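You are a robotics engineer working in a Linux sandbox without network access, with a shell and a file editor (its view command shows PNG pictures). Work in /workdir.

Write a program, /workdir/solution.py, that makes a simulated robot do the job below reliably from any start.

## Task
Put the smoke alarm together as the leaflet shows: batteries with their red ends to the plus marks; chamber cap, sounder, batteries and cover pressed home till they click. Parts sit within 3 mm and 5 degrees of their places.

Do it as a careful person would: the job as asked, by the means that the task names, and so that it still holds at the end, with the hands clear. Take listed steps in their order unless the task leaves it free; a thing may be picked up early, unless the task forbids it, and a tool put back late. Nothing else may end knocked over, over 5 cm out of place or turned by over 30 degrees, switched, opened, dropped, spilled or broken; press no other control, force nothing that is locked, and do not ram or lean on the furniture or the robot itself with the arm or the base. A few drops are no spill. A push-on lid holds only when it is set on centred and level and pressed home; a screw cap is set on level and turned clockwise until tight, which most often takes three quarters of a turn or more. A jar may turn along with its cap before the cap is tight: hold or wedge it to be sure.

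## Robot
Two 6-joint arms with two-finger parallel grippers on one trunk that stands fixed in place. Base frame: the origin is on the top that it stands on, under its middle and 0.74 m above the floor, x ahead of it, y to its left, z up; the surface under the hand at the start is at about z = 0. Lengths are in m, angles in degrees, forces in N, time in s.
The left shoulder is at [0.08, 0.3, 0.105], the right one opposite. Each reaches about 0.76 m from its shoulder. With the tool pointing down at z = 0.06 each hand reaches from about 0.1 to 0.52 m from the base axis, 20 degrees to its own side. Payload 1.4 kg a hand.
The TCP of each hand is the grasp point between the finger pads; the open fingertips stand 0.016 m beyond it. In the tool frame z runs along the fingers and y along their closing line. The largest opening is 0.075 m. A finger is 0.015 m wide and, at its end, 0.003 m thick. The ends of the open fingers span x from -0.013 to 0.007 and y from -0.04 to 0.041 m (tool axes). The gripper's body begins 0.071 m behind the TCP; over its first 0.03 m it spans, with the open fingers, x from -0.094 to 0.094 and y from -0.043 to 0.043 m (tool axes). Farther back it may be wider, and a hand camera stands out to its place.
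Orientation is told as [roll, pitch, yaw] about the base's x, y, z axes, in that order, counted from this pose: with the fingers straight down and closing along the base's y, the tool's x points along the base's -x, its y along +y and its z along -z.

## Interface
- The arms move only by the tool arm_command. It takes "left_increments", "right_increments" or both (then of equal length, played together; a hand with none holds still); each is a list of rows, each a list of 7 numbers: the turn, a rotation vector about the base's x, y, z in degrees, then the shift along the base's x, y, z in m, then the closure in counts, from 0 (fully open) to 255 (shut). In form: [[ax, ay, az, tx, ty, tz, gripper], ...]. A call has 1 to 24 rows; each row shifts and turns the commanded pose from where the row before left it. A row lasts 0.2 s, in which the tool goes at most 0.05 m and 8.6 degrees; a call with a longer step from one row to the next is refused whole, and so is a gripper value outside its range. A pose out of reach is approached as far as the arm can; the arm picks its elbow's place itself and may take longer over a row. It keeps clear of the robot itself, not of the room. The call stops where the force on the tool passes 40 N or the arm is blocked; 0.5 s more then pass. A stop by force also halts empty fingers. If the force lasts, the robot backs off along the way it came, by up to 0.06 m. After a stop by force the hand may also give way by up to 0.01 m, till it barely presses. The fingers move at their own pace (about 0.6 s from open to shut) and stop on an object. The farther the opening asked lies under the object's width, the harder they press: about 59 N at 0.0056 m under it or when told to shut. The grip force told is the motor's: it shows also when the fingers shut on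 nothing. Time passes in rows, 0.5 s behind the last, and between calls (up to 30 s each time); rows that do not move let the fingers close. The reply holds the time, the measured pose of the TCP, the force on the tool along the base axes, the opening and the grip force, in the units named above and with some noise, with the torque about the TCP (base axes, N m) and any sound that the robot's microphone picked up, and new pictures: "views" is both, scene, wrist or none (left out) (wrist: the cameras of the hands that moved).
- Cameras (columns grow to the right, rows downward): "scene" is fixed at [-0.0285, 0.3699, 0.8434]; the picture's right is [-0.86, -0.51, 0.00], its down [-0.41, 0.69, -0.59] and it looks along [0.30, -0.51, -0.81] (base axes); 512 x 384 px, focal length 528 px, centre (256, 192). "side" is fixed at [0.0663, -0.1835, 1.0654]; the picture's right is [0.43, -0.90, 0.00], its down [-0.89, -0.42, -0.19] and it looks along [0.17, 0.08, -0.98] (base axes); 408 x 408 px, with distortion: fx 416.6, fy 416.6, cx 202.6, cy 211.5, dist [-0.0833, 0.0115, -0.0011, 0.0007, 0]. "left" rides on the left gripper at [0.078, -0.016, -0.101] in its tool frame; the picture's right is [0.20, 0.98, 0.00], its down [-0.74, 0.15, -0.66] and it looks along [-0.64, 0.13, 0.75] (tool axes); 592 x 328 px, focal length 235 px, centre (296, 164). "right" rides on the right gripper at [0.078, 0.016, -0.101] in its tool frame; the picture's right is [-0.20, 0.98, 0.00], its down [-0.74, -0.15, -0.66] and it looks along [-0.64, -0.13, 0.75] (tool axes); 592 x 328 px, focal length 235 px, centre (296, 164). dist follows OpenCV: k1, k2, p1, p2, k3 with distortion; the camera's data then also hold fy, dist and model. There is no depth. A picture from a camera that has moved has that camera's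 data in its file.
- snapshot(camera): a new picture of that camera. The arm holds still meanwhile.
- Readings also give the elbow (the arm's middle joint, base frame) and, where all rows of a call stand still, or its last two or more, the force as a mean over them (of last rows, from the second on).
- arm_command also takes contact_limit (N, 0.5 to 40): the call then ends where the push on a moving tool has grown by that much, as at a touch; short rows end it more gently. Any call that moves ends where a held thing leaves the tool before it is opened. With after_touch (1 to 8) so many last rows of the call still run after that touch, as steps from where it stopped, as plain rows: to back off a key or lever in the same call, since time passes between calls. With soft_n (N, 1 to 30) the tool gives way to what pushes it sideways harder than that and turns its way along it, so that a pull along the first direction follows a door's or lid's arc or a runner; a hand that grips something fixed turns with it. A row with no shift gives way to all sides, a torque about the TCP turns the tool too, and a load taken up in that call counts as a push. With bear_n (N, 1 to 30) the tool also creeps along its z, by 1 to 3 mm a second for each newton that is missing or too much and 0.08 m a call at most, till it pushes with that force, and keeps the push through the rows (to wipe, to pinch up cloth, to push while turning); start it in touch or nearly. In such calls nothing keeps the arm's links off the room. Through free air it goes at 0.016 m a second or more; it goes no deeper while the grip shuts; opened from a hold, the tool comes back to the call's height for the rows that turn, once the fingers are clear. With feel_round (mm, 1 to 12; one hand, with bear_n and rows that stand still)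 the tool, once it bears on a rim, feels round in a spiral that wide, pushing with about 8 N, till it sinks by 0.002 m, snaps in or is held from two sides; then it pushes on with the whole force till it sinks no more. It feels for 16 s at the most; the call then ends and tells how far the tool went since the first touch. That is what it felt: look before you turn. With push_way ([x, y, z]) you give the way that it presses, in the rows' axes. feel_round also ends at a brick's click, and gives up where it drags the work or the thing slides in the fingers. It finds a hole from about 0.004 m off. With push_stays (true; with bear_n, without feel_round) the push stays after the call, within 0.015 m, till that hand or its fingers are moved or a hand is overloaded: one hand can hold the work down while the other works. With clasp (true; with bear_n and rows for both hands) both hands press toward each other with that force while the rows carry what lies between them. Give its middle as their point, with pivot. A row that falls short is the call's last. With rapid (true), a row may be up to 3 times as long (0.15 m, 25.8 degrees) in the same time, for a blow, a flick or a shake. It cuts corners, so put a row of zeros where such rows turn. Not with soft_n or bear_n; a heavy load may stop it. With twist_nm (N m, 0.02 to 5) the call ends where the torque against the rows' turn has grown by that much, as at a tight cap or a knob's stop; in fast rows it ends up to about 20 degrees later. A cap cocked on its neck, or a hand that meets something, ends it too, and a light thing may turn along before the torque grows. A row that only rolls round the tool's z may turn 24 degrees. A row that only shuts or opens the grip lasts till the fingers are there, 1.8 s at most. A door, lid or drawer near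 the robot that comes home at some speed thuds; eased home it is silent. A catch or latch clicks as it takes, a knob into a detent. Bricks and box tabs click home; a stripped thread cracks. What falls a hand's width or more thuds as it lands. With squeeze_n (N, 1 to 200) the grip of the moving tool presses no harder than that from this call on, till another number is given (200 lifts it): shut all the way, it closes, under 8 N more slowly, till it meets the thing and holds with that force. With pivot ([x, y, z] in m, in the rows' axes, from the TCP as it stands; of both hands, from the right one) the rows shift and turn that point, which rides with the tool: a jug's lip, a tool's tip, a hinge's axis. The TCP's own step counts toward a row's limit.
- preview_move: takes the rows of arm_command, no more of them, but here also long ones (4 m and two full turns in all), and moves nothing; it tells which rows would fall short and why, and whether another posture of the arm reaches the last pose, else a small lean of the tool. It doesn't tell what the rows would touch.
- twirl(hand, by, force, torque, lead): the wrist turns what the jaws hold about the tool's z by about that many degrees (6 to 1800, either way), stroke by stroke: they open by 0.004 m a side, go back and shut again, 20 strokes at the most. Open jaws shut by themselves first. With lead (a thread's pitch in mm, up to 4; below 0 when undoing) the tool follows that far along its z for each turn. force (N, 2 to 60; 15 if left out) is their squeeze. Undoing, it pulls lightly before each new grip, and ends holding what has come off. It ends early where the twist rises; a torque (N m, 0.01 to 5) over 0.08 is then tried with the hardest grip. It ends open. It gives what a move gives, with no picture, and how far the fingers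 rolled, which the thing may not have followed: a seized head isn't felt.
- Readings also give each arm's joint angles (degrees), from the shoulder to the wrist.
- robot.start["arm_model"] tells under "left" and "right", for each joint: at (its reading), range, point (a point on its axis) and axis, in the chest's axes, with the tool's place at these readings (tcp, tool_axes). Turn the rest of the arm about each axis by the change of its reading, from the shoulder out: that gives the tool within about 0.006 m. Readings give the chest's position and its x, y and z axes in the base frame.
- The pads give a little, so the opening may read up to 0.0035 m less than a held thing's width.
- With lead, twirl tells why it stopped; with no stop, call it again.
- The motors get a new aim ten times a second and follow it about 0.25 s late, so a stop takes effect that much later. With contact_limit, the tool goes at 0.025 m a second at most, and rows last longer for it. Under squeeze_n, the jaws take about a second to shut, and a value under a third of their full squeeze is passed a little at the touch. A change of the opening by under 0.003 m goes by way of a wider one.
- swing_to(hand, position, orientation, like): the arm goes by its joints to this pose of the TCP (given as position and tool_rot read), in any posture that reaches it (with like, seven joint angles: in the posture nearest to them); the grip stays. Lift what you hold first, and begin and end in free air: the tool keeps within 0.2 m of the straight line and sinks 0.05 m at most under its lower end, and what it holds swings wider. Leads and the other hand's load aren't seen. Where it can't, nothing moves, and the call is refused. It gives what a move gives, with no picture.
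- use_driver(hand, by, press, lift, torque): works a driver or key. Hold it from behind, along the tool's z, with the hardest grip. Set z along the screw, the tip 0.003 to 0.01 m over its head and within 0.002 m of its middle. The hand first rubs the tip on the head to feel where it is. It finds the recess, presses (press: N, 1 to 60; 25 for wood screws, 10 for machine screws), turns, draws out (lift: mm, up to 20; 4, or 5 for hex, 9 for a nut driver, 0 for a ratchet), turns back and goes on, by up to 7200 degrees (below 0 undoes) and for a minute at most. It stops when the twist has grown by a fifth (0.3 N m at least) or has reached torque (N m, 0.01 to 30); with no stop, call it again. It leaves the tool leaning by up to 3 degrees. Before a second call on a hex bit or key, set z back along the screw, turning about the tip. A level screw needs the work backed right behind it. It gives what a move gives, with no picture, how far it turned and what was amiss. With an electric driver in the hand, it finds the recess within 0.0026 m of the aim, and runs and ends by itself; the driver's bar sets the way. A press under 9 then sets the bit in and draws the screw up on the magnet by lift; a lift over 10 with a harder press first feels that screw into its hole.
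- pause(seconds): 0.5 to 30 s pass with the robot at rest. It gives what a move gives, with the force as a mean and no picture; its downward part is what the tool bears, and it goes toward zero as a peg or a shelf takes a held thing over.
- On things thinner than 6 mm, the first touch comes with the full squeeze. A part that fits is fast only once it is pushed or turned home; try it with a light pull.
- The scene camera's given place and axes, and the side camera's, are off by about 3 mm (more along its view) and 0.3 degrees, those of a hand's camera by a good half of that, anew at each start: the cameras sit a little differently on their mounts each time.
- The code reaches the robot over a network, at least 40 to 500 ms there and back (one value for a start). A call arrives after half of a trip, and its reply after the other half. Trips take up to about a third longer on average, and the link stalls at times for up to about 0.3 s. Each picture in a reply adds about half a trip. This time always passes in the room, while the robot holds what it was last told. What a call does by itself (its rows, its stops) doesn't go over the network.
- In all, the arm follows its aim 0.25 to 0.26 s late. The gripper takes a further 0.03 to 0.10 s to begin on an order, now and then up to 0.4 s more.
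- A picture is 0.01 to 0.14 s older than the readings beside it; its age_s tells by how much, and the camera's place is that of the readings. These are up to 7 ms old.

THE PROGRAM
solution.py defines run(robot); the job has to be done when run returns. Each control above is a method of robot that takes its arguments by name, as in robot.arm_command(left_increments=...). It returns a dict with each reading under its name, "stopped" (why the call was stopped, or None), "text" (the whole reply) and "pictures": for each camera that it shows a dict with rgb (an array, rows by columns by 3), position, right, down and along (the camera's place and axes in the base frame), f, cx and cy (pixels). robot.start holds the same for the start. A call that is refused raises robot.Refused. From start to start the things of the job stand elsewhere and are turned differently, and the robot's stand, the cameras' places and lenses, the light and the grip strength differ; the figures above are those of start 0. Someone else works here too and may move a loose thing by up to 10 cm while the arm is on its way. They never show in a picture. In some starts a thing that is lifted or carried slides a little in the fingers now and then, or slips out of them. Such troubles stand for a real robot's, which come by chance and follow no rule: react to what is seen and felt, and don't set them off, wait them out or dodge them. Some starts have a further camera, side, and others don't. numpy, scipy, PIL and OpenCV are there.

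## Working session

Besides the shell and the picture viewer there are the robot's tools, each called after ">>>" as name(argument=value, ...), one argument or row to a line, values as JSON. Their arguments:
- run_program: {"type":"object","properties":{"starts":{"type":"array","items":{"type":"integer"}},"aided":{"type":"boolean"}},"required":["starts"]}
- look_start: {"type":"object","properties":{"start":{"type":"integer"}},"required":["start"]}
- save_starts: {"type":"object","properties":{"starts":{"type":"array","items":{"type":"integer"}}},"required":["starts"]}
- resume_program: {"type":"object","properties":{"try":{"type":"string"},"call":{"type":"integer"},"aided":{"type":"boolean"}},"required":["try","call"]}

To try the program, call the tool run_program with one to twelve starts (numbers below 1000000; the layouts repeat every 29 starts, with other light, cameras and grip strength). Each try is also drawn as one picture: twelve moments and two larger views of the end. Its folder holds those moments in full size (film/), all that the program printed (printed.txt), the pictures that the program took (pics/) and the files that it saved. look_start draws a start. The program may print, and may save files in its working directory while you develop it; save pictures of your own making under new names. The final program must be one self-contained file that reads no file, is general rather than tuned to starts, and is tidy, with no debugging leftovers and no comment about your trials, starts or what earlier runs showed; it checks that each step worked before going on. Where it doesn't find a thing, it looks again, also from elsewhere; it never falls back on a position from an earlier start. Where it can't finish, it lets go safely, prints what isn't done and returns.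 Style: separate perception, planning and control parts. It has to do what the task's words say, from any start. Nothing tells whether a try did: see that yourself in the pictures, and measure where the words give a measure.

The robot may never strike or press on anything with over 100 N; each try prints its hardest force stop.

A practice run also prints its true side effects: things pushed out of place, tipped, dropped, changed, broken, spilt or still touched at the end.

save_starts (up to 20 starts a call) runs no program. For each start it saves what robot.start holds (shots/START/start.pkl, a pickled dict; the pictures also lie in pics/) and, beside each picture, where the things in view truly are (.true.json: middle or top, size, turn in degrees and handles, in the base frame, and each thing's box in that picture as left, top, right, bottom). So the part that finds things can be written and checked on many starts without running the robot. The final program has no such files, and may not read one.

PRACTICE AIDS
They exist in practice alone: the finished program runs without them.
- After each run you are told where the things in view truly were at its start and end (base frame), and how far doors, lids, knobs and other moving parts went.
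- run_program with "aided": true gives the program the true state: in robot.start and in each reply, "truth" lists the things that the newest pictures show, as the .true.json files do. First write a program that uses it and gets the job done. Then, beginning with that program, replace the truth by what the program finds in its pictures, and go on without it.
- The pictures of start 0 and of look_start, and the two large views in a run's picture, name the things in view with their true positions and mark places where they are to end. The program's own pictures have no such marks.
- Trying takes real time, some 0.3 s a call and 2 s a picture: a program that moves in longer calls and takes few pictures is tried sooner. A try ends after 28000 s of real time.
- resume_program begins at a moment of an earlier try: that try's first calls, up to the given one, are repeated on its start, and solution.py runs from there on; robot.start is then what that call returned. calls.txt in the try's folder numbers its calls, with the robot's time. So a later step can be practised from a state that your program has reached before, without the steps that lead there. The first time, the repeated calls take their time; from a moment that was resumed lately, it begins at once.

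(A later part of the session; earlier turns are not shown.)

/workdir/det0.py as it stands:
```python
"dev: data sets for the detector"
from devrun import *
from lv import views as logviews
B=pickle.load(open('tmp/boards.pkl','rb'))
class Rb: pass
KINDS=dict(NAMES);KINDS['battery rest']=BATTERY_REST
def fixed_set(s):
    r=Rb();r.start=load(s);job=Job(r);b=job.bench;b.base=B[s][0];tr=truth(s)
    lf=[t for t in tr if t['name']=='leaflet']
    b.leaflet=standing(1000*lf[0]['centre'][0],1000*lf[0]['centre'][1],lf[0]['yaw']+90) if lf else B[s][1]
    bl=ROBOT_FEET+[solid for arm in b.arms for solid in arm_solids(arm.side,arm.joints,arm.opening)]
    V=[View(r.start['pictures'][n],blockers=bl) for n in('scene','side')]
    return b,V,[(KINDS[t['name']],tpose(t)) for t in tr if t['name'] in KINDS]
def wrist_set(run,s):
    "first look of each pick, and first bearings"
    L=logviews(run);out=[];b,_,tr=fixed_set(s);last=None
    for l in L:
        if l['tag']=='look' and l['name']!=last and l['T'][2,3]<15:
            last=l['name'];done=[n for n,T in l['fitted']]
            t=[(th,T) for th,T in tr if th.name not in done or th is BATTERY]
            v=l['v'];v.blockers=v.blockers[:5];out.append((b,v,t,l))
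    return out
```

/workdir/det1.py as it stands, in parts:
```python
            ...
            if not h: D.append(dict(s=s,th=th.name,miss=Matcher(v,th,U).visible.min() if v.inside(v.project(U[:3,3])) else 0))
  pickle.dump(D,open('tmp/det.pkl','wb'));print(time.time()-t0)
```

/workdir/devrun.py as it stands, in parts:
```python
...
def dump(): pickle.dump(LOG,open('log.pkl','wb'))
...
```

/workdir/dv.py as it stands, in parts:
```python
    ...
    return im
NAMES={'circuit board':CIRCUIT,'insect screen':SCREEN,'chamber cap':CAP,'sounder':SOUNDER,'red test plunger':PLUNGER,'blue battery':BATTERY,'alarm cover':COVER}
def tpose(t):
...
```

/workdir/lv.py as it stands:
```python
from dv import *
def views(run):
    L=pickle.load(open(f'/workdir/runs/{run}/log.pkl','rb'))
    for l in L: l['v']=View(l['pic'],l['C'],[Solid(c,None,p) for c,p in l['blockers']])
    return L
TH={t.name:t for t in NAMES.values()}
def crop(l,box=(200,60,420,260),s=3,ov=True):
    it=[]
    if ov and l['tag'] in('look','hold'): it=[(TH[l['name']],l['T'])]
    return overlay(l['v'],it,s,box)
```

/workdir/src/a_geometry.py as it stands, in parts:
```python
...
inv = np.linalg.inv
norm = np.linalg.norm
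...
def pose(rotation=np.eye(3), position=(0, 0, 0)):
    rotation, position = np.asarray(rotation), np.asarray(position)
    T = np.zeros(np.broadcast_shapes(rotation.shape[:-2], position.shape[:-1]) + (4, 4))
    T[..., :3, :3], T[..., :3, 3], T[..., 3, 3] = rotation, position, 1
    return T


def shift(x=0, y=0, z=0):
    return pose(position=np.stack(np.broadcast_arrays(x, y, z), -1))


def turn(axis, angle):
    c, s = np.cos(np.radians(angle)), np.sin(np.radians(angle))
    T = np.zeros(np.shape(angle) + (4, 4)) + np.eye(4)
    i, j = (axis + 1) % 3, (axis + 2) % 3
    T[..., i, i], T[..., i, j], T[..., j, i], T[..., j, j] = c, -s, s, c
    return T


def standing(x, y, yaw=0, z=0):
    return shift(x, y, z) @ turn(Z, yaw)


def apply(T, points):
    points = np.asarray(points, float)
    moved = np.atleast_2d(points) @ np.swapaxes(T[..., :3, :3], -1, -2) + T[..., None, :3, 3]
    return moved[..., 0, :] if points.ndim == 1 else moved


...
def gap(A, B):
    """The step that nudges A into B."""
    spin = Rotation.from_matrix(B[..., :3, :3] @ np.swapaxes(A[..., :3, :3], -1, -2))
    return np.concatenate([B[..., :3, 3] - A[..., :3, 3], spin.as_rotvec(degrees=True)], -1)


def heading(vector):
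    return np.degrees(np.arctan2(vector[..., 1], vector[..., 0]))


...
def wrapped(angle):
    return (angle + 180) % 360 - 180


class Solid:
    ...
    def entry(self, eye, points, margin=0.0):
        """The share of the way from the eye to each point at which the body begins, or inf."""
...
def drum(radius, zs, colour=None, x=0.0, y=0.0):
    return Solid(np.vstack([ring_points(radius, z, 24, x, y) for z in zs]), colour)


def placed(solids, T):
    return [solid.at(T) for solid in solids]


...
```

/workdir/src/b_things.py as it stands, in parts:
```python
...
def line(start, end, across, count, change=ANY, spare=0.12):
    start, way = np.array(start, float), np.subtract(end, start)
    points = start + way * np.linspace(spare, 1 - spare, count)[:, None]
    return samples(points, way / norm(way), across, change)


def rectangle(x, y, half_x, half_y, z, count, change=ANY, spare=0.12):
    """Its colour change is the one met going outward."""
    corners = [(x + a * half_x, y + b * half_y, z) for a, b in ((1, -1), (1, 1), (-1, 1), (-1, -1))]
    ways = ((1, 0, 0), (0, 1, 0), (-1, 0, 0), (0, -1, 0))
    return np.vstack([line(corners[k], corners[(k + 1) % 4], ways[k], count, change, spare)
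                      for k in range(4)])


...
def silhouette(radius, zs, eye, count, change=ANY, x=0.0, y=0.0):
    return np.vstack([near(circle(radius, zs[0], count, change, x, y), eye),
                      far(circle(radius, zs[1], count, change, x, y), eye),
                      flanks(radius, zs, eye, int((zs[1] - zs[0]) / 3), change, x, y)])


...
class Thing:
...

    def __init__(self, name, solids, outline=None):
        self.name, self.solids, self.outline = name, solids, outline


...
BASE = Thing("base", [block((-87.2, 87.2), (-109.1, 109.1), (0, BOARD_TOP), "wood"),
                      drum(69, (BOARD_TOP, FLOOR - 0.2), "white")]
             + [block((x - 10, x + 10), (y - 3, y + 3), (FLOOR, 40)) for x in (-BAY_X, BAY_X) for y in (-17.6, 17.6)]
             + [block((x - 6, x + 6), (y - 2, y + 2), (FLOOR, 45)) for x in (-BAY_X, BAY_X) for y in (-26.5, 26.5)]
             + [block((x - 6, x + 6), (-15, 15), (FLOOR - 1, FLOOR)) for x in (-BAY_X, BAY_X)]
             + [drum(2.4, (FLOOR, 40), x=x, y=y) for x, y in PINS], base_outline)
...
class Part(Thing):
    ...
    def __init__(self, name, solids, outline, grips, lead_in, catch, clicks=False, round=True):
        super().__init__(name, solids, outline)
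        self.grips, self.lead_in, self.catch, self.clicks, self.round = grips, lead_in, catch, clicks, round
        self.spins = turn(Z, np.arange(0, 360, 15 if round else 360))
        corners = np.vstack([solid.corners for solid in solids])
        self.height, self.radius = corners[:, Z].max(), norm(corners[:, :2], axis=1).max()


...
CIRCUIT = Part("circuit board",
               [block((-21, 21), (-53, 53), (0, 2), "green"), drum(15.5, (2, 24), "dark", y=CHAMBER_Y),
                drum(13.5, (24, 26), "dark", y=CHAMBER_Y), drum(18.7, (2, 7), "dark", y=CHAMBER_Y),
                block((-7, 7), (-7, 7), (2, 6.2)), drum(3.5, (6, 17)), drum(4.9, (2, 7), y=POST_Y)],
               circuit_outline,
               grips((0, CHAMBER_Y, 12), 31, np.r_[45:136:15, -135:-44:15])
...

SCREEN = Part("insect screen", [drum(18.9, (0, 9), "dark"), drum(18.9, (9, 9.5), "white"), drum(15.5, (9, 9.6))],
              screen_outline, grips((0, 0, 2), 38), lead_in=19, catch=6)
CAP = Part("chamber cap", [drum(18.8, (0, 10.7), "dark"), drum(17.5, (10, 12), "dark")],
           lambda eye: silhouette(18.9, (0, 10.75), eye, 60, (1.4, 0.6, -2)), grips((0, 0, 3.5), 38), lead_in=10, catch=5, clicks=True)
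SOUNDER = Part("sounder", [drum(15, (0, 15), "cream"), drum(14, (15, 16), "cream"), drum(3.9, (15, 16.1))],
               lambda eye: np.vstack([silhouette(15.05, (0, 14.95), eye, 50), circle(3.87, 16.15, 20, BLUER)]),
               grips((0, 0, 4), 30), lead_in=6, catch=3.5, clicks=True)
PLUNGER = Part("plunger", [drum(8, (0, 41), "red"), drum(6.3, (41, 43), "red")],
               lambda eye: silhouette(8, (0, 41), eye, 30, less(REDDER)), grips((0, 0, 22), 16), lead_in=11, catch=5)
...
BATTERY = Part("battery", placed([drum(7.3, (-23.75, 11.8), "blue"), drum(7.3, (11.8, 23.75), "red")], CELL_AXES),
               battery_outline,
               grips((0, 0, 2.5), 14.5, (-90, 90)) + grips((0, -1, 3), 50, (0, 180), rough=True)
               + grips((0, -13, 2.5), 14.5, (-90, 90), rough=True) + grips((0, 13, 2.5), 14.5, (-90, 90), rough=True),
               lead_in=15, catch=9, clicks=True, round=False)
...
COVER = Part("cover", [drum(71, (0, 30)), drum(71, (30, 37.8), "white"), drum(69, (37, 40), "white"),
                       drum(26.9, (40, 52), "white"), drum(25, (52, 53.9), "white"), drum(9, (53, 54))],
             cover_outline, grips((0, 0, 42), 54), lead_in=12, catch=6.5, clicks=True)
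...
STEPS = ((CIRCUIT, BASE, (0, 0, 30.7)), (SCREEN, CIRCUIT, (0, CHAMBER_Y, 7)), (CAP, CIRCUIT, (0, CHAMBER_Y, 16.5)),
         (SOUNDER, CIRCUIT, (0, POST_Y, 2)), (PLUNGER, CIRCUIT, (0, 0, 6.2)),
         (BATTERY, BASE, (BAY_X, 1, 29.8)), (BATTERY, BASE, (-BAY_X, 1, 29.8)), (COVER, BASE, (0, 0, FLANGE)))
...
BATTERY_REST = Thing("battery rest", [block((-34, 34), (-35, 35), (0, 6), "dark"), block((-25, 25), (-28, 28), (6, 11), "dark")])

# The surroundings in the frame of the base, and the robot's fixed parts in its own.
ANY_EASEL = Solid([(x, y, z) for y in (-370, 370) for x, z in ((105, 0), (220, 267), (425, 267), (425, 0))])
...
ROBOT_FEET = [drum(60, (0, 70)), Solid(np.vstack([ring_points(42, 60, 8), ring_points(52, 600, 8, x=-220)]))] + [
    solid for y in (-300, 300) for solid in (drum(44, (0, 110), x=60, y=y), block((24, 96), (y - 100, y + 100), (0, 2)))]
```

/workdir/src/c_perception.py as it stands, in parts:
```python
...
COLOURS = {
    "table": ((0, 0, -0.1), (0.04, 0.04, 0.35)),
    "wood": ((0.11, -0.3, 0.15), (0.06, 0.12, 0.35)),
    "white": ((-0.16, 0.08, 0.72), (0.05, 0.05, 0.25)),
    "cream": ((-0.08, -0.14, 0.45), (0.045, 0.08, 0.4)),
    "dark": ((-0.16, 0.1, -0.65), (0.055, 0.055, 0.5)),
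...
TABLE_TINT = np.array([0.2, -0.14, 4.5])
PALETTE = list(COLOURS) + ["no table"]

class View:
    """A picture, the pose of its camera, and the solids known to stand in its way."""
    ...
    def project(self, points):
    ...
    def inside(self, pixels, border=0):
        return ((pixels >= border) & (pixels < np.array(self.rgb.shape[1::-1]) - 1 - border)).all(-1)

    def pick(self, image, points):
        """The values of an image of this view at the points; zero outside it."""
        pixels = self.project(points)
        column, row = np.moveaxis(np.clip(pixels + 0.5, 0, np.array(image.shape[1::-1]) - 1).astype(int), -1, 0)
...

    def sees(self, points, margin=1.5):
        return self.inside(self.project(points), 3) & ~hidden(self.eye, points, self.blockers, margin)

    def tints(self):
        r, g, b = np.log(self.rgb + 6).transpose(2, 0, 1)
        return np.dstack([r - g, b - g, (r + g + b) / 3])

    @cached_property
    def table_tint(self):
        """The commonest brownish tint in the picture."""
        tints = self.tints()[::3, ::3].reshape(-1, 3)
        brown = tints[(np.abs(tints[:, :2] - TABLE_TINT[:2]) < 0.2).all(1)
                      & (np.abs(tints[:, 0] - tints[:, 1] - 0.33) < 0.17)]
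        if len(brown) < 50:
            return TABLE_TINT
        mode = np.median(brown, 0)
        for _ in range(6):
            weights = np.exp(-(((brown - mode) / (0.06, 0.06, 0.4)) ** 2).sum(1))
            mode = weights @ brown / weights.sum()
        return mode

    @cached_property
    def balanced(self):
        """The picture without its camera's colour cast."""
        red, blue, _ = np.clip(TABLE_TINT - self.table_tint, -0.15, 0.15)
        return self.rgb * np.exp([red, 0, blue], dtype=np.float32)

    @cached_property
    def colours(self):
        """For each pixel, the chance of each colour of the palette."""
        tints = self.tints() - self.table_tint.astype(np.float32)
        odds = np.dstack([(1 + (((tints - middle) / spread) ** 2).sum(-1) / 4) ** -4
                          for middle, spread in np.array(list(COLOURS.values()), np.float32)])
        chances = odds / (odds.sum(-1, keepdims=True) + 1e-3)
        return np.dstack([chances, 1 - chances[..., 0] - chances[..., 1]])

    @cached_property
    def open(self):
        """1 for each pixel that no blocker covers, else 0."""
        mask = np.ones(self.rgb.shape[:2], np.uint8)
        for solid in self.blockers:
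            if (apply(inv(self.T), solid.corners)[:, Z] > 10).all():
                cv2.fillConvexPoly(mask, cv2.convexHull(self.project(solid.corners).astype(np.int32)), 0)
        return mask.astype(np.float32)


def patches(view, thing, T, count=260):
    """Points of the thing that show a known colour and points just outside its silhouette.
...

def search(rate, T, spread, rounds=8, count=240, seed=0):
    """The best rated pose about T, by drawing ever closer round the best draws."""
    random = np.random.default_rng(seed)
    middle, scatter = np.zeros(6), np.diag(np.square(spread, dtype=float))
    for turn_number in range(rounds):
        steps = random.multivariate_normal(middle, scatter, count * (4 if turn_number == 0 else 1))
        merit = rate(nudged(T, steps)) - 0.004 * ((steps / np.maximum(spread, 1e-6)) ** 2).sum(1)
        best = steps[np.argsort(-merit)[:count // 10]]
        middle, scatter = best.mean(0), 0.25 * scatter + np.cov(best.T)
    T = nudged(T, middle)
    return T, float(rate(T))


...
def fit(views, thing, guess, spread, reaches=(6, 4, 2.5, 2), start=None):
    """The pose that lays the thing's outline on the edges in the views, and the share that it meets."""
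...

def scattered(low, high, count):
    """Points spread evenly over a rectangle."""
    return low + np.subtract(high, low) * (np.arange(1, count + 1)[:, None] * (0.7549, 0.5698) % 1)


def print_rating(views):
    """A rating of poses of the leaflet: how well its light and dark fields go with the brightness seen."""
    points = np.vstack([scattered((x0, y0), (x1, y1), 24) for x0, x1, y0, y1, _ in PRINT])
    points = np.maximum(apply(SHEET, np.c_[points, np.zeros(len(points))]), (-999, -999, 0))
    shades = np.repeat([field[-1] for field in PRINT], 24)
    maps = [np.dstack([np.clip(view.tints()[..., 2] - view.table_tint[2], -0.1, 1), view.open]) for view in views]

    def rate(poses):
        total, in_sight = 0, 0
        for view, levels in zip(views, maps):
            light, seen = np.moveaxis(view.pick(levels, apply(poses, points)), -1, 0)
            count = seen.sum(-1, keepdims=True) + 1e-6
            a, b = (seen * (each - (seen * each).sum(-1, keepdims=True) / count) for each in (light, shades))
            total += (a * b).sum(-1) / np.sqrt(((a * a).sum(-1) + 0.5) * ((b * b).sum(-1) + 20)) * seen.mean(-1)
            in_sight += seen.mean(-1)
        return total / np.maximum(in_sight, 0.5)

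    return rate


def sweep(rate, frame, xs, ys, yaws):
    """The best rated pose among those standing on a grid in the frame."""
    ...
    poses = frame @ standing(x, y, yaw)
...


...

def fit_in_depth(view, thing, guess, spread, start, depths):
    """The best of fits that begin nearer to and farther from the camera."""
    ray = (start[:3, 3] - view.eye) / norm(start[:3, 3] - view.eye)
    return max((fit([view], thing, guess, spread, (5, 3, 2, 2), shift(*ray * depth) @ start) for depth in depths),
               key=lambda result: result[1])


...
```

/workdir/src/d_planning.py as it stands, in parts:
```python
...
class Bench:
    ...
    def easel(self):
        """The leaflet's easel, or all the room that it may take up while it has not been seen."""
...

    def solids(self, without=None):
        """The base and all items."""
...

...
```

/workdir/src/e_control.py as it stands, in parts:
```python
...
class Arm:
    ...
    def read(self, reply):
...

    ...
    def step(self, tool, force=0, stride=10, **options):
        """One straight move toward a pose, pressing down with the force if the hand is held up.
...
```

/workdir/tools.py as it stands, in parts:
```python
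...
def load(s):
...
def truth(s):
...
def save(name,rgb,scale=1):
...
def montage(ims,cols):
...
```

```bash
cd /workdir; cat > t7.py <<'E'
from dv import *
D=pickle.load(open('tmp/det.pkl','rb'))
ims=[]
for n in dict.fromkeys(d['th'] for d in D):
    d=[x for x in D if x['th']==n];ms=np.array([x['miss'] for x in d if 'miss' in x]);d=[x for x in d if 'f' in x]
    tp=[x for x in d if x['e']<25];fp=[x for x in d if x['e']>=25]
    sc=lambda x:x['f'][0]-x['f'][1]*.5-.6*(1-x['f'][2])
    T=np.array([x['f']+[sc(x),x['e']] for x in tp if x['f'][3]>.6]);print(n,len(tp),len(T),'missed visible',(ms>.7).sum())
    for q in(3,15,50,97): print('   tp',q,np.percentile(T,q,axis=0))
    F=sorted([x for x in fp if x['f'][3]>.6],key=sc)[::-1];print('   fp',np.array([sc(x) for x in F[:20]]))
    if n in('circuit board','battery'): print('   yaw',np.percentile(np.abs([x['yaw'] for x in tp if x['f'][3]>.6]),[50,90,97,100]))
    def lab(x):
        im=x['crop'].copy();cv2.putText(im,'%.2f %d'%(sc(x),x['s']),(1,10),0,.35,(255,255,0));return im
    W=sorted([x for x in tp if x['f'][3]>.6],key=sc)[:10]
    ims+=[lab(x) for x in W]+[np.zeros((80,80,3),np.uint8)]+([lab(x) for x in F[:11]]+[np.zeros((80,80,3),np.uint8)]*11)[:11]
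save('a.png',montage(ims,22))
E
rm -f tmp/a.png; python3 t7.py
```

```text
circuit board 59 51 missed visible 19
   tp 3 [ 0.48  0.04  0.55  0.72  0.21 -1.4  -0.04  0.28  0.17  1.23]
   tp 15 [ 0.68  0.07  0.6   0.93  0.26 -1.19 -0.02  0.64  0.45  2.25]
   tp 50 [ 0.79  0.08  0.66  1.    0.34 -1.    0.02  0.72  0.53  4.82]
   tp 97 [ 0.86  0.14  0.78  1.    0.55 -0.65  0.24  0.91  0.68 18.79]
   fp [ 0.29  0.28  0.28  0.27  0.26  0.25  0.24  0.24  0.22  0.2   0.15  0.14  0.14  0.12 -0.03 -0.19]
   yaw [ 1.16  2.69  5.29 13.99]
insect screen 9 9 missed visible 63
   tp 3 [ 0.42  0.03  0.61  0.76  0.26 -0.94  0.03  0.53  0.24  2.7 ]
   tp 15 [ 0.47  0.03  0.68  0.98  0.28 -0.51  0.27  0.63  0.27  3.97]
   tp 50 [ 0.55  0.04  0.82  1.    0.73 -0.25  0.71  0.78  0.37  4.82]
   tp 97 [ 0.66  0.09  0.84  1.    1.21  0.02  0.9   0.89  0.51 12.26]
   fp [0.43 0.36 0.35 0.35 0.34 0.33 0.33 0.33 0.33 0.33 0.32 0.32 0.31 0.31 0.3  0.3  0.3  0.3  0.29 0.29]
chamber cap 69 63 missed visible 3
   tp 3 [ 0.62  0.01  0.63  0.65  0.26 -0.99 -0.36  0.7   0.43  0.81]
   tp 15 [ 0.71  0.01  0.81  0.96  0.29 -0.9  -0.32  0.89  0.62  2.31]
   tp 50 [ 0.78  0.02  0.86  1.    0.34 -0.5  -0.23  1.    0.69  4.72]
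   tp 97 [ 0.94  0.12  0.91  1.    1.21 -0.11  0.15  1.    0.8   9.2 ]
   fp [0.63 0.61 0.58 0.52 0.51 0.49 0.49 0.46 0.44 0.43 0.42 0.41 0.4  0.39 0.39 0.39 0.39 0.39 0.38 0.37]
sounder 83 74 missed visible 1
   tp 3 [ 0.6   0.04  0.38  0.66  0.24 -0.09  0.78  0.64  0.34  1.19]
   tp 15 [0.75 0.06 0.63 0.97 0.28 0.03 0.82 0.72 0.53 2.34]
   tp 50 [0.84 0.08 0.7  1.   0.34 0.22 0.89 0.88 0.61 4.62]
   tp 97 [ 0.92  0.15  0.78  1.    1.15  0.6   1.04  1.    0.69 13.69]
   fp [ 0.08  0.02  0.01 -0.01 -0.01 -0.01 -0.02 -0.03 -0.04 -0.08 -0.09 -0.09 -0.09 -0.1  -0.11 -0.11 -0.11 -0.11 -0.12 -0.12]
plunger 117 112 missed visible 2
   tp 3 [ 0.77  0.19  0.44  0.68  0.25 -1.03 -0.12  0.47  0.35  1.36]
   tp 15 [ 0.88  0.25  0.53  0.99  0.28 -0.77 -0.04  0.76  0.44  2.67]
   tp 50 [ 0.98  0.32  0.61  1.    0.34 -0.61  0.08  0.89  0.57  7.28]
   tp 97 [ 1.    0.42  0.74  1.    1.13 -0.28  0.32  1.    0.73 21.82]
   fp [0.64 0.64 0.63 0.58 0.53 0.53 0.53 0.52 0.51 0.5  0.48 0.48 0.48 0.47 0.46 0.45 0.45 0.44 0.42 0.42]
battery 154 135 missed visible 1
   tp 3 [ 0.78  0.1   0.28  0.74  0.23 -0.36  0.15  0.6   0.14  0.85]
   tp 15 [ 0.9   0.13  0.47  0.98  0.3  -0.23  0.26  0.73  0.51  1.97]
   tp 50 [ 0.95  0.15  0.55  1.    0.37 -0.07  0.38  0.85  0.59  4.16]
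   tp 97 [ 0.98  0.26  0.66  1.    0.55  0.16  0.57  0.98  0.67 12.03]
   fp [ 0.08  0.04 -0.06 -0.08 -0.09 -0.11 -0.14 -0.17 -0.22 -0.27 -0.27 -0.32 -0.35 -0.35 -0.35 -0.36 -0.36 -0.37 -0.38 -0.38]
   yaw [  2.1    6.48  10.67 178.12]
cover 65 45 missed visible 4
   tp 3 [0.85 0.01 0.75 0.64 0.23 0.65 0.86 0.73 0.72 1.35]
   tp 15 [0.89 0.01 0.78 0.8  0.29 0.72 0.94 0.85 0.76 2.03]
   tp 50 [0.94 0.02 0.82 1.   0.36 0.83 0.99 0.99 0.81 4.49]
   tp 97 [ 0.96  0.06  0.86  1.    0.49  0.9   1.08  1.    0.86 12.43]
   fp [0.52 0.34 0.27 0.24 0.24 0.23 0.21 0.21 0.21 0.21 0.2  0.2  0.19 0.19 0.19 0.18 0.18 0.17 0.17 0.17]
battery rest 73 64 missed visible 0
   tp 3 [ 0.62  0.01  0.64  0.63  0.26 -0.67 -0.44  0.    0.42  0.91]
   tp 15 [ 0.79  0.01  0.84  0.78  0.29 -0.61 -0.4   0.    0.72  1.8 ]
   tp 50 [ 0.85  0.02  0.88  1.    0.38 -0.5  -0.32  0.    0.77  4.77]
   tp 97 [ 0.91  0.06  0.91  1.    0.68 -0.27 -0.09  0.    0.81 11.91]
   fp [0.45 0.43 0.43 0.42 0.4  0.38 0.31 0.31 0.29 0.28 0.27 0.26 0.25 0.24 0.24 0.24 0.23 0.23 0.23 0.23]
```

View /workdir/tmp/a.png

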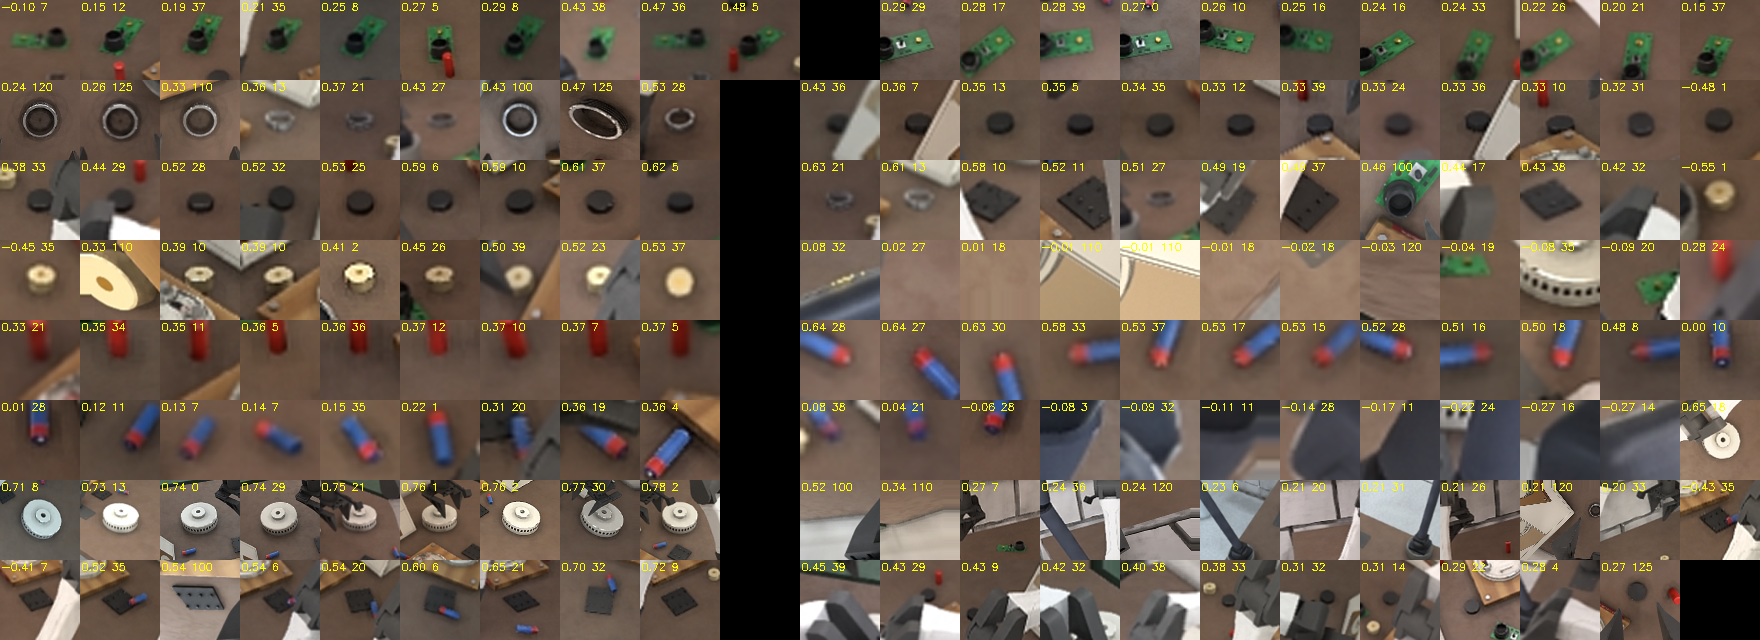

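```bash
cd /workdir; python3 - <<'E'
p='src/c_perception.py';s=open(p).read()
s=s.replace('''PALETTE = list(COLOURS) + ["no table"]''','''PALETTE = list(COLOURS) + ["glint"]''')
s=s.replace('''        """For each pixel, the chance of each colour of the palette."""''','''        """For each pixel, the chance of each colour of the palette; a glint is a thin light line."""''')
s=s.replace('''        return np.dstack([chances, 1 - chances[..., 0] - chances[..., 1]])''','''        ridges = cv2.morphologyEx(cv2.GaussianBlur(tints[..., 2] + tints[..., 1], None, 0.6), cv2.MORPH_TOPHAT, np.ones((13, 13)))
        return np.dstack([chances, np.clip(ridges / 0.4 - 0.25, 0, 1)])''')
a=s.index('''    @cached_property
    def open(self):''');b=s.index("def search(")
s=s[:a]+'''    @cached_property
    def open(self):
        """1 for each pixel that no blocker covers, else 0."""
        return self.uncovered(self.blockers)

    def uncovered(self, solids):
        mask = np.ones(self.rgb.shape[:2], np.uint8)
        for solid in solids:
            corners = apply(inv(self.T), solid.corners)
            ahead, behind = corners[corners[:, Z] > 20], corners[corners[:, Z] <= 20, None]
            cuts = behind + (ahead - behind) * (20 - behind[..., Z:]) / (ahead - behind)[..., Z:]
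            if len(ahead):
                pixels = self.project(apply(self.T, np.vstack([ahead, *cuts])))
                cv2.fillConvexPoly(mask, cv2.convexHull(pixels.round().astype(np.int32)), 0)
        return mask.astype(np.float32)


def scattered(low, high, count):
    """Points spread evenly over a rectangle."""
    return low + np.subtract(high, low) * (np.arange(1, count + 1)[:, None] * (0.7549, 0.5698) % 1)


def patches(view, thing, T, count=520):
    """Points of the thing that show a known colour and points just outside its silhouette.

    Returns them in the thing's frame with a weight for each colour of the palette; the
    weighted chances of those colours add up to 1 where the thing shows perfectly.
    """
    back = inv(T)
    eye = apply(back, view.eye)
    pixel = norm(eye) / view.focal[0]
    rim = pixel + max(0.16 * thing.radius, 5.0, 3 * pixel)
    pixels = view.project(apply(T, thing.corners))
    rays = view.rays(scattered(pixels.min(0) - 1.2 * rim / pixel, pixels.max(0) + 1.2 * rim / pixel, count))
    ends = eye + 4 * norm(eye) * rays @ back[:3, :3].T
    depths, blur, fringe = (np.array([solid.entry(eye, ends, margin) for solid in thing.solids]) for margin in (0, pixel, rim))
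    depth, shown = depths.min(0), np.array([str(solid.colour) for solid in thing.solids])[depths.argmin(0)]
    hit = np.isfinite(depth)
    around = np.isfinite(fringe.min(0)) & ~np.isfinite(blur.min(0))
    level = (thing.corners.mean(0) - eye) @ (ends - eye).T / ((ends - eye) ** 2).sum(1)
    points = eye + (ends - eye) * np.where(hit, depth, level)[:, None]
    weights = np.zeros((len(points), len(PALETTE)), np.float32)
    for colour in set(shown[hit]) & set(PALETTE):
        mine = hit & (shown == colour)
        weights[mine, PALETTE.index(colour)] = mine.sum() ** -0.5
    weights /= max(weights.sum(), 1e-6)
    weights[around] = -weights.sum(0) / max(around.sum(), 1)
    used = weights.any(1)
    return points[used], weights[used]


class Matcher:
    """Rates how well the colours of a view agree with a thing near a given pose.

    With a lone weight, that much of the rating asks for bare table all round the thing.
    """

    def __init__(self, view, thing, T, lone=0.0):
        self.view = view
        self.points, weights = patches(view, thing, T)
        self.shares = np.c_[np.maximum(weights, 0).sum(1), np.maximum(-weights, 0).sum(1)]
        weights[:, 0] += lone * self.shares[:, 1]
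        used = np.flatnonzero(weights.any(0))
        self.weights, self.lone = weights[:, used], lone
        self.image = np.dstack([view.colours[..., used] * view.open[..., None], view.open])

    def rating(self, poses):
        """The rating of each pose, and the share of the thing that is in sight there."""
        values = self.view.pick(self.image, apply(poses, self.points))
        agreement = np.einsum("...pc,pc->...p", values[..., :-1], self.weights) @ (self.shares > 0)
        seen = values[..., -1] @ self.shares
        return (agreement / np.maximum(seen, 0.2)).sum(-1) - self.lone, seen.min(-1)


'''+s[b:]
a=s.rindex("def scattered(");b=s.index("def print_rating")
s=s[:a]+s[b:]
s=s.replace('''def fit_in_depth(''','''def blobs(view, thing, base, count):
    """Places on the table where the view shows a patch of the thing's main colour and size."""
    colour, size, height = HALLMARKS[thing]
    x, y = np.mgrid[-380:421:4, -600:601:4]
    places = apply(base, np.dstack([x, y, np.full(x.shape, height)]))
    level = view.pick((view.colours[..., PALETTE.index(colour)] * view.open)[..., None], places)[..., 0]
    response = cv2.GaussianBlur(level, None, 0.15 * size) - cv2.GaussianBlur(level, None, 0.4 * size)
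    peaks = (response == cv2.dilate(response, np.ones((size // 2 + 3,) * 2))) & (response > 0.03)
    return places[peaks][np.argsort(-response[peaks])[:count], :2]


def examine(view, thing, place):
    """The best pose of a thing that stands near the place, and its rating."""
    size, T = HALLMARKS[thing][1], standing(*place)
    for spread in np.array([(0.4 * size, 0.4 * size, 0, 0, 0, 120), (0.15 * size, 0.15 * size, 0, 0, 0, 12)]):
        matcher = Matcher(view, thing, T, lone=0.6)

        def rate(poses):
            rating, seen = matcher.rating(poses)
            return rating - np.maximum(0.7 - seen, 0)

        T, rating = search(rate, T, spread * (1, 1, 1, 1, 1, not thing.round), 3, 40 if thing.round else 150)
    return T, rating


def find_things(view, base):
    """The loose things in a view, each with its pose and rating. What has been found is masked for the rest."""
    found = []
    for thing in HALLMARKS:
        trials = sorted((examine(view, thing, place) for place in blobs(view, thing, base, 5)), key=lambda trial: -trial[1])
        for T, rating in trials:
            kept = [U for other, U, _ in found if other is thing]
            if rating > THRESH and len(kept) < LOOSE.count(thing) and all(norm(gap(T, U)[:2]) > 25 for U in kept):
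                found.append((thing, T, rating))
                view.open = view.open * cv2.erode(view.uncovered(placed(thing.solids, T)), np.ones((3, 3)))
    return found


THRESH=.25
def fit_in_depth(''')
open(p,'w').write(s)
p='src/b_things.py';s=open(p).read()
s=s.replace('''    def __init__(self, name, solids, outline=None):
        self.name, self.solids, self.outline = name, solids, outline
''','''    def __init__(self, name, solids, outline=None, round=False):
        self.name, self.solids, self.outline, self.round = name, solids, outline, round
        self.corners = np.vstack([np.zeros(3)] + [solid.corners for solid in solids])
        self.height, self.radius = self.corners[:, Z].max(), norm(self.corners[:, :2], axis=1).max()
''')
s=s.replace('''        super().__init__(name, solids, outline)
        self.grips, self.lead_in, self.catch, self.clicks, self.round = grips, lead_in, catch, clicks, round
        self.spins = turn(Z, np.arange(0, 360, 15 if round else 360))
        corners = np.vstack([solid.corners for solid in solids])
        self.height, self.radius = corners[:, Z].max(), norm(corners[:, :2], axis=1).max()
''','''        super().__init__(name, solids, outline, round)
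        self.grips, self.lead_in, self.catch, self.clicks = grips, lead_in, catch, clicks
        self.spins = turn(Z, np.arange(0, 360, 15 if round else 360))
''')
s=s.replace('drum(18.9, (9, 9.5), "white")','drum(18.9, (9, 9.5), "glint")')
s=s.replace('''# The surroundings in the frame''','''# The loose things in the order in which they are looked for: main colour, its size and its height.
HALLMARKS = {COVER: ("white", 65, 38), BATTERY: ("blue", 12, 10), CIRCUIT: ("green", 30, 2), BATTERY_REST: ("dark", 38, 6),
             SOUNDER: ("cream", 15, 11), PLUNGER: ("red", 12, 25), CAP: ("dark", 19, 9), SCREEN: ("glint", 22, 9)}
LOOSE = [step[0] for step in STEPS] + [BATTERY_REST]

# The surroundings in the frame''')
open(p,'w').write(s)
E
cat > det1.py <<'E'
from det0 import *
def aligned(v,base):
    v.blockers=list(v.blockers)
    T,sh=fit([v],BASE,base,(8,8,.01,.01,.01,.3),(5,3,2))
    return View(v.picture,shift(*(base-T)[:3,3])@v.T if sh>.5 else v.T,v.blockers)
def sets():
    for s in range(40):
        b,V,tr=fixed_set(s)
        for v in V: yield s,b,aligned(v,b.base),tr
    for run,s in (('018_start10',10),('018_start0',0),('018_start20',20),('018_start25',25)):
        for b,v,t,l in wrist_set(run,s): b.base=l['base'];yield 100+s,b,v,t
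if __name__=='__main__':
  D=[];t0=time.time()
  for k,(s,b,v,tr) in enumerate(sets()):
    if k%2!=int(sys.argv[1]): continue
    v.blockers=v.blockers+ROBOT_FEET*(s>99)+placed(BASE.solids[:2],b.base)+[b.easel()]
    vis=[Matcher(v,th,U).rating(U)[1] if v.inside(v.project(U[:3,3])) else 0 for th,U in tr]
    F=find_things(v,b.base)
    def crop(th,T):
        px=v.project(T[:3,3]+(0,0,th.height/2));sc=v.focal[0]/norm(v.eye-T[:3,3]);n=int(sc*HALLMARKS[th][1]*5)+6
        return cv2.resize(cv2.getRectSubPix(v.picture['rgb'],(n,n),tuple(map(float,px))),(80,80),interpolation=cv2.INTER_CUBIC)
    for th,T,r in F:
        true=[U for t,U in tr if t is th];e=[norm((T-U)[:2,3]) for U in true] or [999];k=np.argmin(e)
        D.append(dict(s=s,th=th.name,e=e[k],yaw=wrapped(heading(T[:3,0])-heading(true[k][:3,0])) if true else 0,r=r,crop=crop(th,T)))
    for (th,U),vi in zip(tr,vis):
        if vi>.7 and not any(t is th and norm((T-U)[:2,3])<25 for t,T,r in F): D.append(dict(s=s,th=th.name,miss=vi,r=-1,e=0,yaw=0,crop=crop(th,U)))
  pickle.dump(D,open('tmp/det%s.pkl'%sys.argv[1],'wb'));print(time.time()-t0)
E
cat > det2.py <<'E'
from dv import *
D=pickle.load(open('tmp/det0.pkl','rb'))+pickle.load(open('tmp/det1.pkl','rb'))
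ims=[];K=np.zeros((80,80,3),np.uint8)
for th in HALLMARKS:
    d=[x for x in D if x['th']==th.name];tp=[x for x in d if x['e']<25];fp=sorted([x for x in d if x['e']>=25],key=lambda x:-x['r'])
    ok=[x for x in tp if x['r']>0]
    print(th.name,len(ok),'missed',len(tp)-len(ok),'r',np.percentile([x['r'] for x in ok],[3,10,25,50]),'e',np.percentile([x['e'] for x in ok],[50,90,100]).round(),'' if th.round else np.percentile(np.abs([x['yaw'] for x in ok]),[50,90,97,100]).round(),'fp',np.array([x['r'] for x in fp[:12]]))
    def lab(x):
        im=x['crop'].copy();cv2.putText(im,'%.2f %d'%(x['r'],x['s']),(1,10),0,.35,(255,255,0));return im
    ims+=[lab(x) for x in sorted(tp,key=lambda x:x['r'])[:12]]+[K]+([lab(x) for x in fp[:9]]+[K]*9)[:9]
save('a.png',montage(ims,22))
E
export OMP_NUM_THREADS=1; python3 det1.py 0 & python3 det1.py 1; wait; rm -f tmp/a.png; python3 det2.py
```

```text
152.19929003715515
185.88508939743042
cover 65 missed 2 r [0.33 0.44 0.61 0.85] e [ 4. 10. 16.]  fp [0.36 0.28]
battery 123 missed 20 r [0.27 0.31 0.38 0.72] e [ 5. 14. 23.] [  4. 178. 179. 180.] fp [0.32]
circuit board 32 missed 34 r [0.43 0.47 0.64 0.72] e [ 5. 10. 13.] [ 1.  5. 10. 19.] fp [0.39 0.35 0.32 0.32 0.32 0.3  0.3  0.29 0.29 0.27 0.27 0.25]
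battery rest 69 missed 0 r [0.49 0.6  0.73 0.78] e [ 4. 10. 13.] [ 1. 10. 87. 91.] fp [0.5  0.42 0.41 0.32 0.28 0.26 0.25]
sounder 75 missed 3 r [0.48 0.58 0.67 0.75] e [ 4. 10. 17.]  fp []
plunger 77 missed 2 r [0.54 0.68 0.76 0.79] e [ 5. 12. 19.]  fp [0.49 0.39 0.32 0.3  0.3  0.27]
chamber cap 61 missed 7 r [0.57 0.62 0.66 0.73] e [ 4.  8. 15.]  fp [0.71 0.66 0.57 0.56 0.49 0.45 0.42 0.41 0.4  0.36 0.3  0.29]
insect screen 37 missed 34 r [0.45 0.49 0.55 0.63] e [ 4.  8. 13.]  fp [0.29 0.27 0.26 0.25 0.25]
```

View /workdir/tmp/a.png

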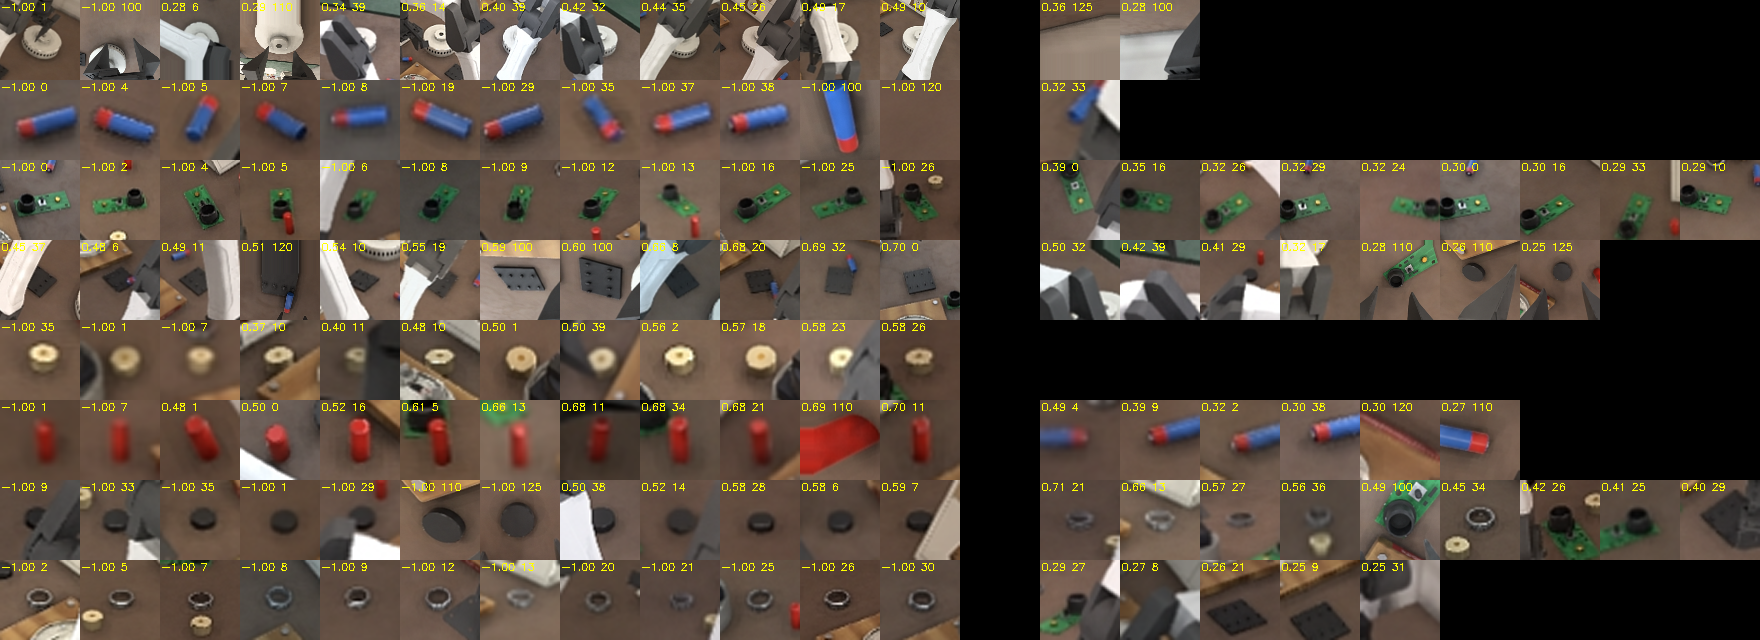

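```bash
cd /workdir; cat > t7.py <<'E'
from det1 import *
for s,b,v,tr in sets():
    P=apply(b.base,np.c_[scattered((-300,-400),(130,400),600),np.zeros(600)]);v.blockers=v.blockers+placed(BASE.solids[:2],b.base)
    ok=v.pick(v.open[...,None],P)[:,0]>0
    t=np.median(v.pick(v.tints(),P)[ok],0)
    if np.abs((t-v.table_tint)/(.02,.02,.15)).max()>1: print(s,v.rgb.shape[:2],t,v.table_tint)
    elif s%5==0 and s<99: print('   ',s,t)
E
python3 t7.py
```

```text
    0 [ 0.11 -0.06  4.69]
    0 [ 0.17 -0.1   4.49]
1 (408, 408) [ 0.24 -0.21  4.41] [ 0.09 -0.11  4.96]
    5 [ 0.22 -0.2   4.53]
    5 [ 0.2  -0.14  4.36]
7 (408, 408) [ 0.24 -0.18  4.5 ] [ 0.09 -0.09  5.16]
8 (384, 512) [ 0.06 -0.07  4.43] [ 0.07 -0.1   4.42]
    10 [ 0.18 -0.14  4.55]
    10 [ 0.18 -0.14  4.63]
    15 [ 0.18 -0.14  4.47]
    15 [ 0.22 -0.17  4.52]
    20 [ 0.21 -0.16  4.38]
    20 [ 0.22 -0.14  4.44]
    25 [ 0.17 -0.15  4.45]
    25 [ 0.25 -0.19  4.46]
    30 [ 0.17 -0.13  4.44]
    30 [ 0.19 -0.14  4.59]
35 (384, 512) [ 0.22 -0.2   4.51] [ 0.07 -0.11  5.12]
    35 [ 0.2  -0.18  4.44]
110 (328, 592) [ 0.06 -0.1   5.08] [ 0.2  -0.17  4.7 ]
100 (328, 592) [ 0.1  -0.06  5.02] [ 0.12 -0.08  4.81]
100 (328, 592) [ 0.11 -0.09  4.74] [ 0.14 -0.1   4.7 ]
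125 (328, 592) [ 0.22 -0.17  4.53] [ 0.24 -0.19  4.4 ]
```

```bash
cd /workdir; python3 - <<'E'
p='src/c_perception.py';s=open(p).read()
s=s.replace('''        brown = tints[(np.abs(tints[:, :2] - TABLE_TINT[:2]) < 0.2).all(1)
                      & (np.abs(tints[:, 0] - tints[:, 1] - 0.33) < 0.17)]
        if len(brown) < 50:
            return TABLE_TINT
        mode = np.median(brown, 0)
        for _ in range(6):
            weights = np.exp(-(((brown - mode) / (0.06, 0.06, 0.4)) ** 2).sum(1))
            mode = weights @ brown / weights.sum()
        return mode''','''        mode = TABLE_TINT
        for spread in [(0.12, 0.12, 0.3)] * 2 + [(0.06, 0.06, 0.3)] * 5:
            weights = np.exp(-(((tints - mode) / spread) ** 2 + ((tints - TABLE_TINT) / (0.2, 0.2, 0.6)) ** 2).sum(1))
            mode = (weights @ tints + TABLE_TINT) / (weights.sum() + 1)
        return mode''')
a=s.index("def examine(");b=s.index("def find_things")
s=s[:a]+'''def examine(view, thing, place):
    """The best pose of a thing that stands near the place, and its rating."""
    size, T = HALLMARKS[thing][1], standing(*place)
    steps = np.linspace(-0.8, 0.8, 9 if thing.round else 5) * size
    T = sweep(lone_rating(view, thing, T, 260), T, steps, steps, [0] if thing.round else np.arange(0, 360, 20))
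    return search(lone_rating(view, thing, T), T, (0.2 * size, 0.2 * size, 0, 0, 0, 10 * (not thing.round)), 4, 40)


def lone_rating(view, thing, T, count=520):
    """A rating of poses near T for a thing that lies by itself on the table."""
    matcher = Matcher(view, thing, T, 0.6, count)

    def rate(poses):
        rating, seen = matcher.rating(poses)
        return rating - np.maximum(0.7 - seen, 0)

    return rate


'''+s[b:]
s=s.replace('''    def __init__(self, view, thing, T, lone=0.0):
        self.view = view
        self.points, weights = patches(view, thing, T)''','''    def __init__(self, view, thing, T, lone=0.0, count=520):
        self.view = view
        self.points, weights = patches(view, thing, T, count)''')
s=s.replace("def patches(view, thing, T, count=520):","def patches(view, thing, T, count):")
s=s.replace("THRESH=.25","THRESH=.33")
open(p,'w').write(s)
E
python3 t7.py | grep -v '^   '; export OMP_NUM_THREADS=1; python3 det1.py 0 & python3 det1.py 1; wait; rm -f tmp/a.png; python3 det2.py
```

```text
110 (328, 592) [ 0.06 -0.1   5.08] [ 0.2  -0.17  4.69]
100 (328, 592) [ 0.1  -0.06  5.02] [ 0.12 -0.09  4.74]
100 (328, 592) [ 0.11 -0.09  4.74] [ 0.14 -0.1   4.69]
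73.45029020309448
80.96163821220398
cover 67 missed 1 r [0.36 0.47 0.65 0.84] e [ 5. 10. 19.]  fp [0.36]
battery 144 missed 5 r [0.38 0.54 0.71 0.78] e [ 4. 10. 23.] [  2.   8. 173. 179.] fp []
circuit board 52 missed 17 r [0.4  0.58 0.66 0.7 ] e [ 4.  9. 14.] [  1.   3.   5. 180.] fp [0.33]
battery rest 72 missed 0 r [0.46 0.53 0.74 0.79] e [ 4. 10. 15.] [ 2.  6. 89. 91.] fp [0.47 0.38 0.35]
sounder 78 missed 0 r [0.49 0.58 0.68 0.75] e [ 4.  9. 17.]  fp []
plunger 79 missed 0 r [0.58 0.7  0.76 0.8 ] e [ 5. 11. 20.]  fp []
chamber cap 66 missed 3 r [0.5  0.61 0.67 0.74] e [ 4.  8. 15.]  fp [0.72 0.65 0.58 0.57 0.46 0.43 0.42 0.37 0.35]
insect screen 37 missed 32 r [0.48 0.5  0.57 0.65] e [ 4.  8. 13.]  fp [0.42]
```

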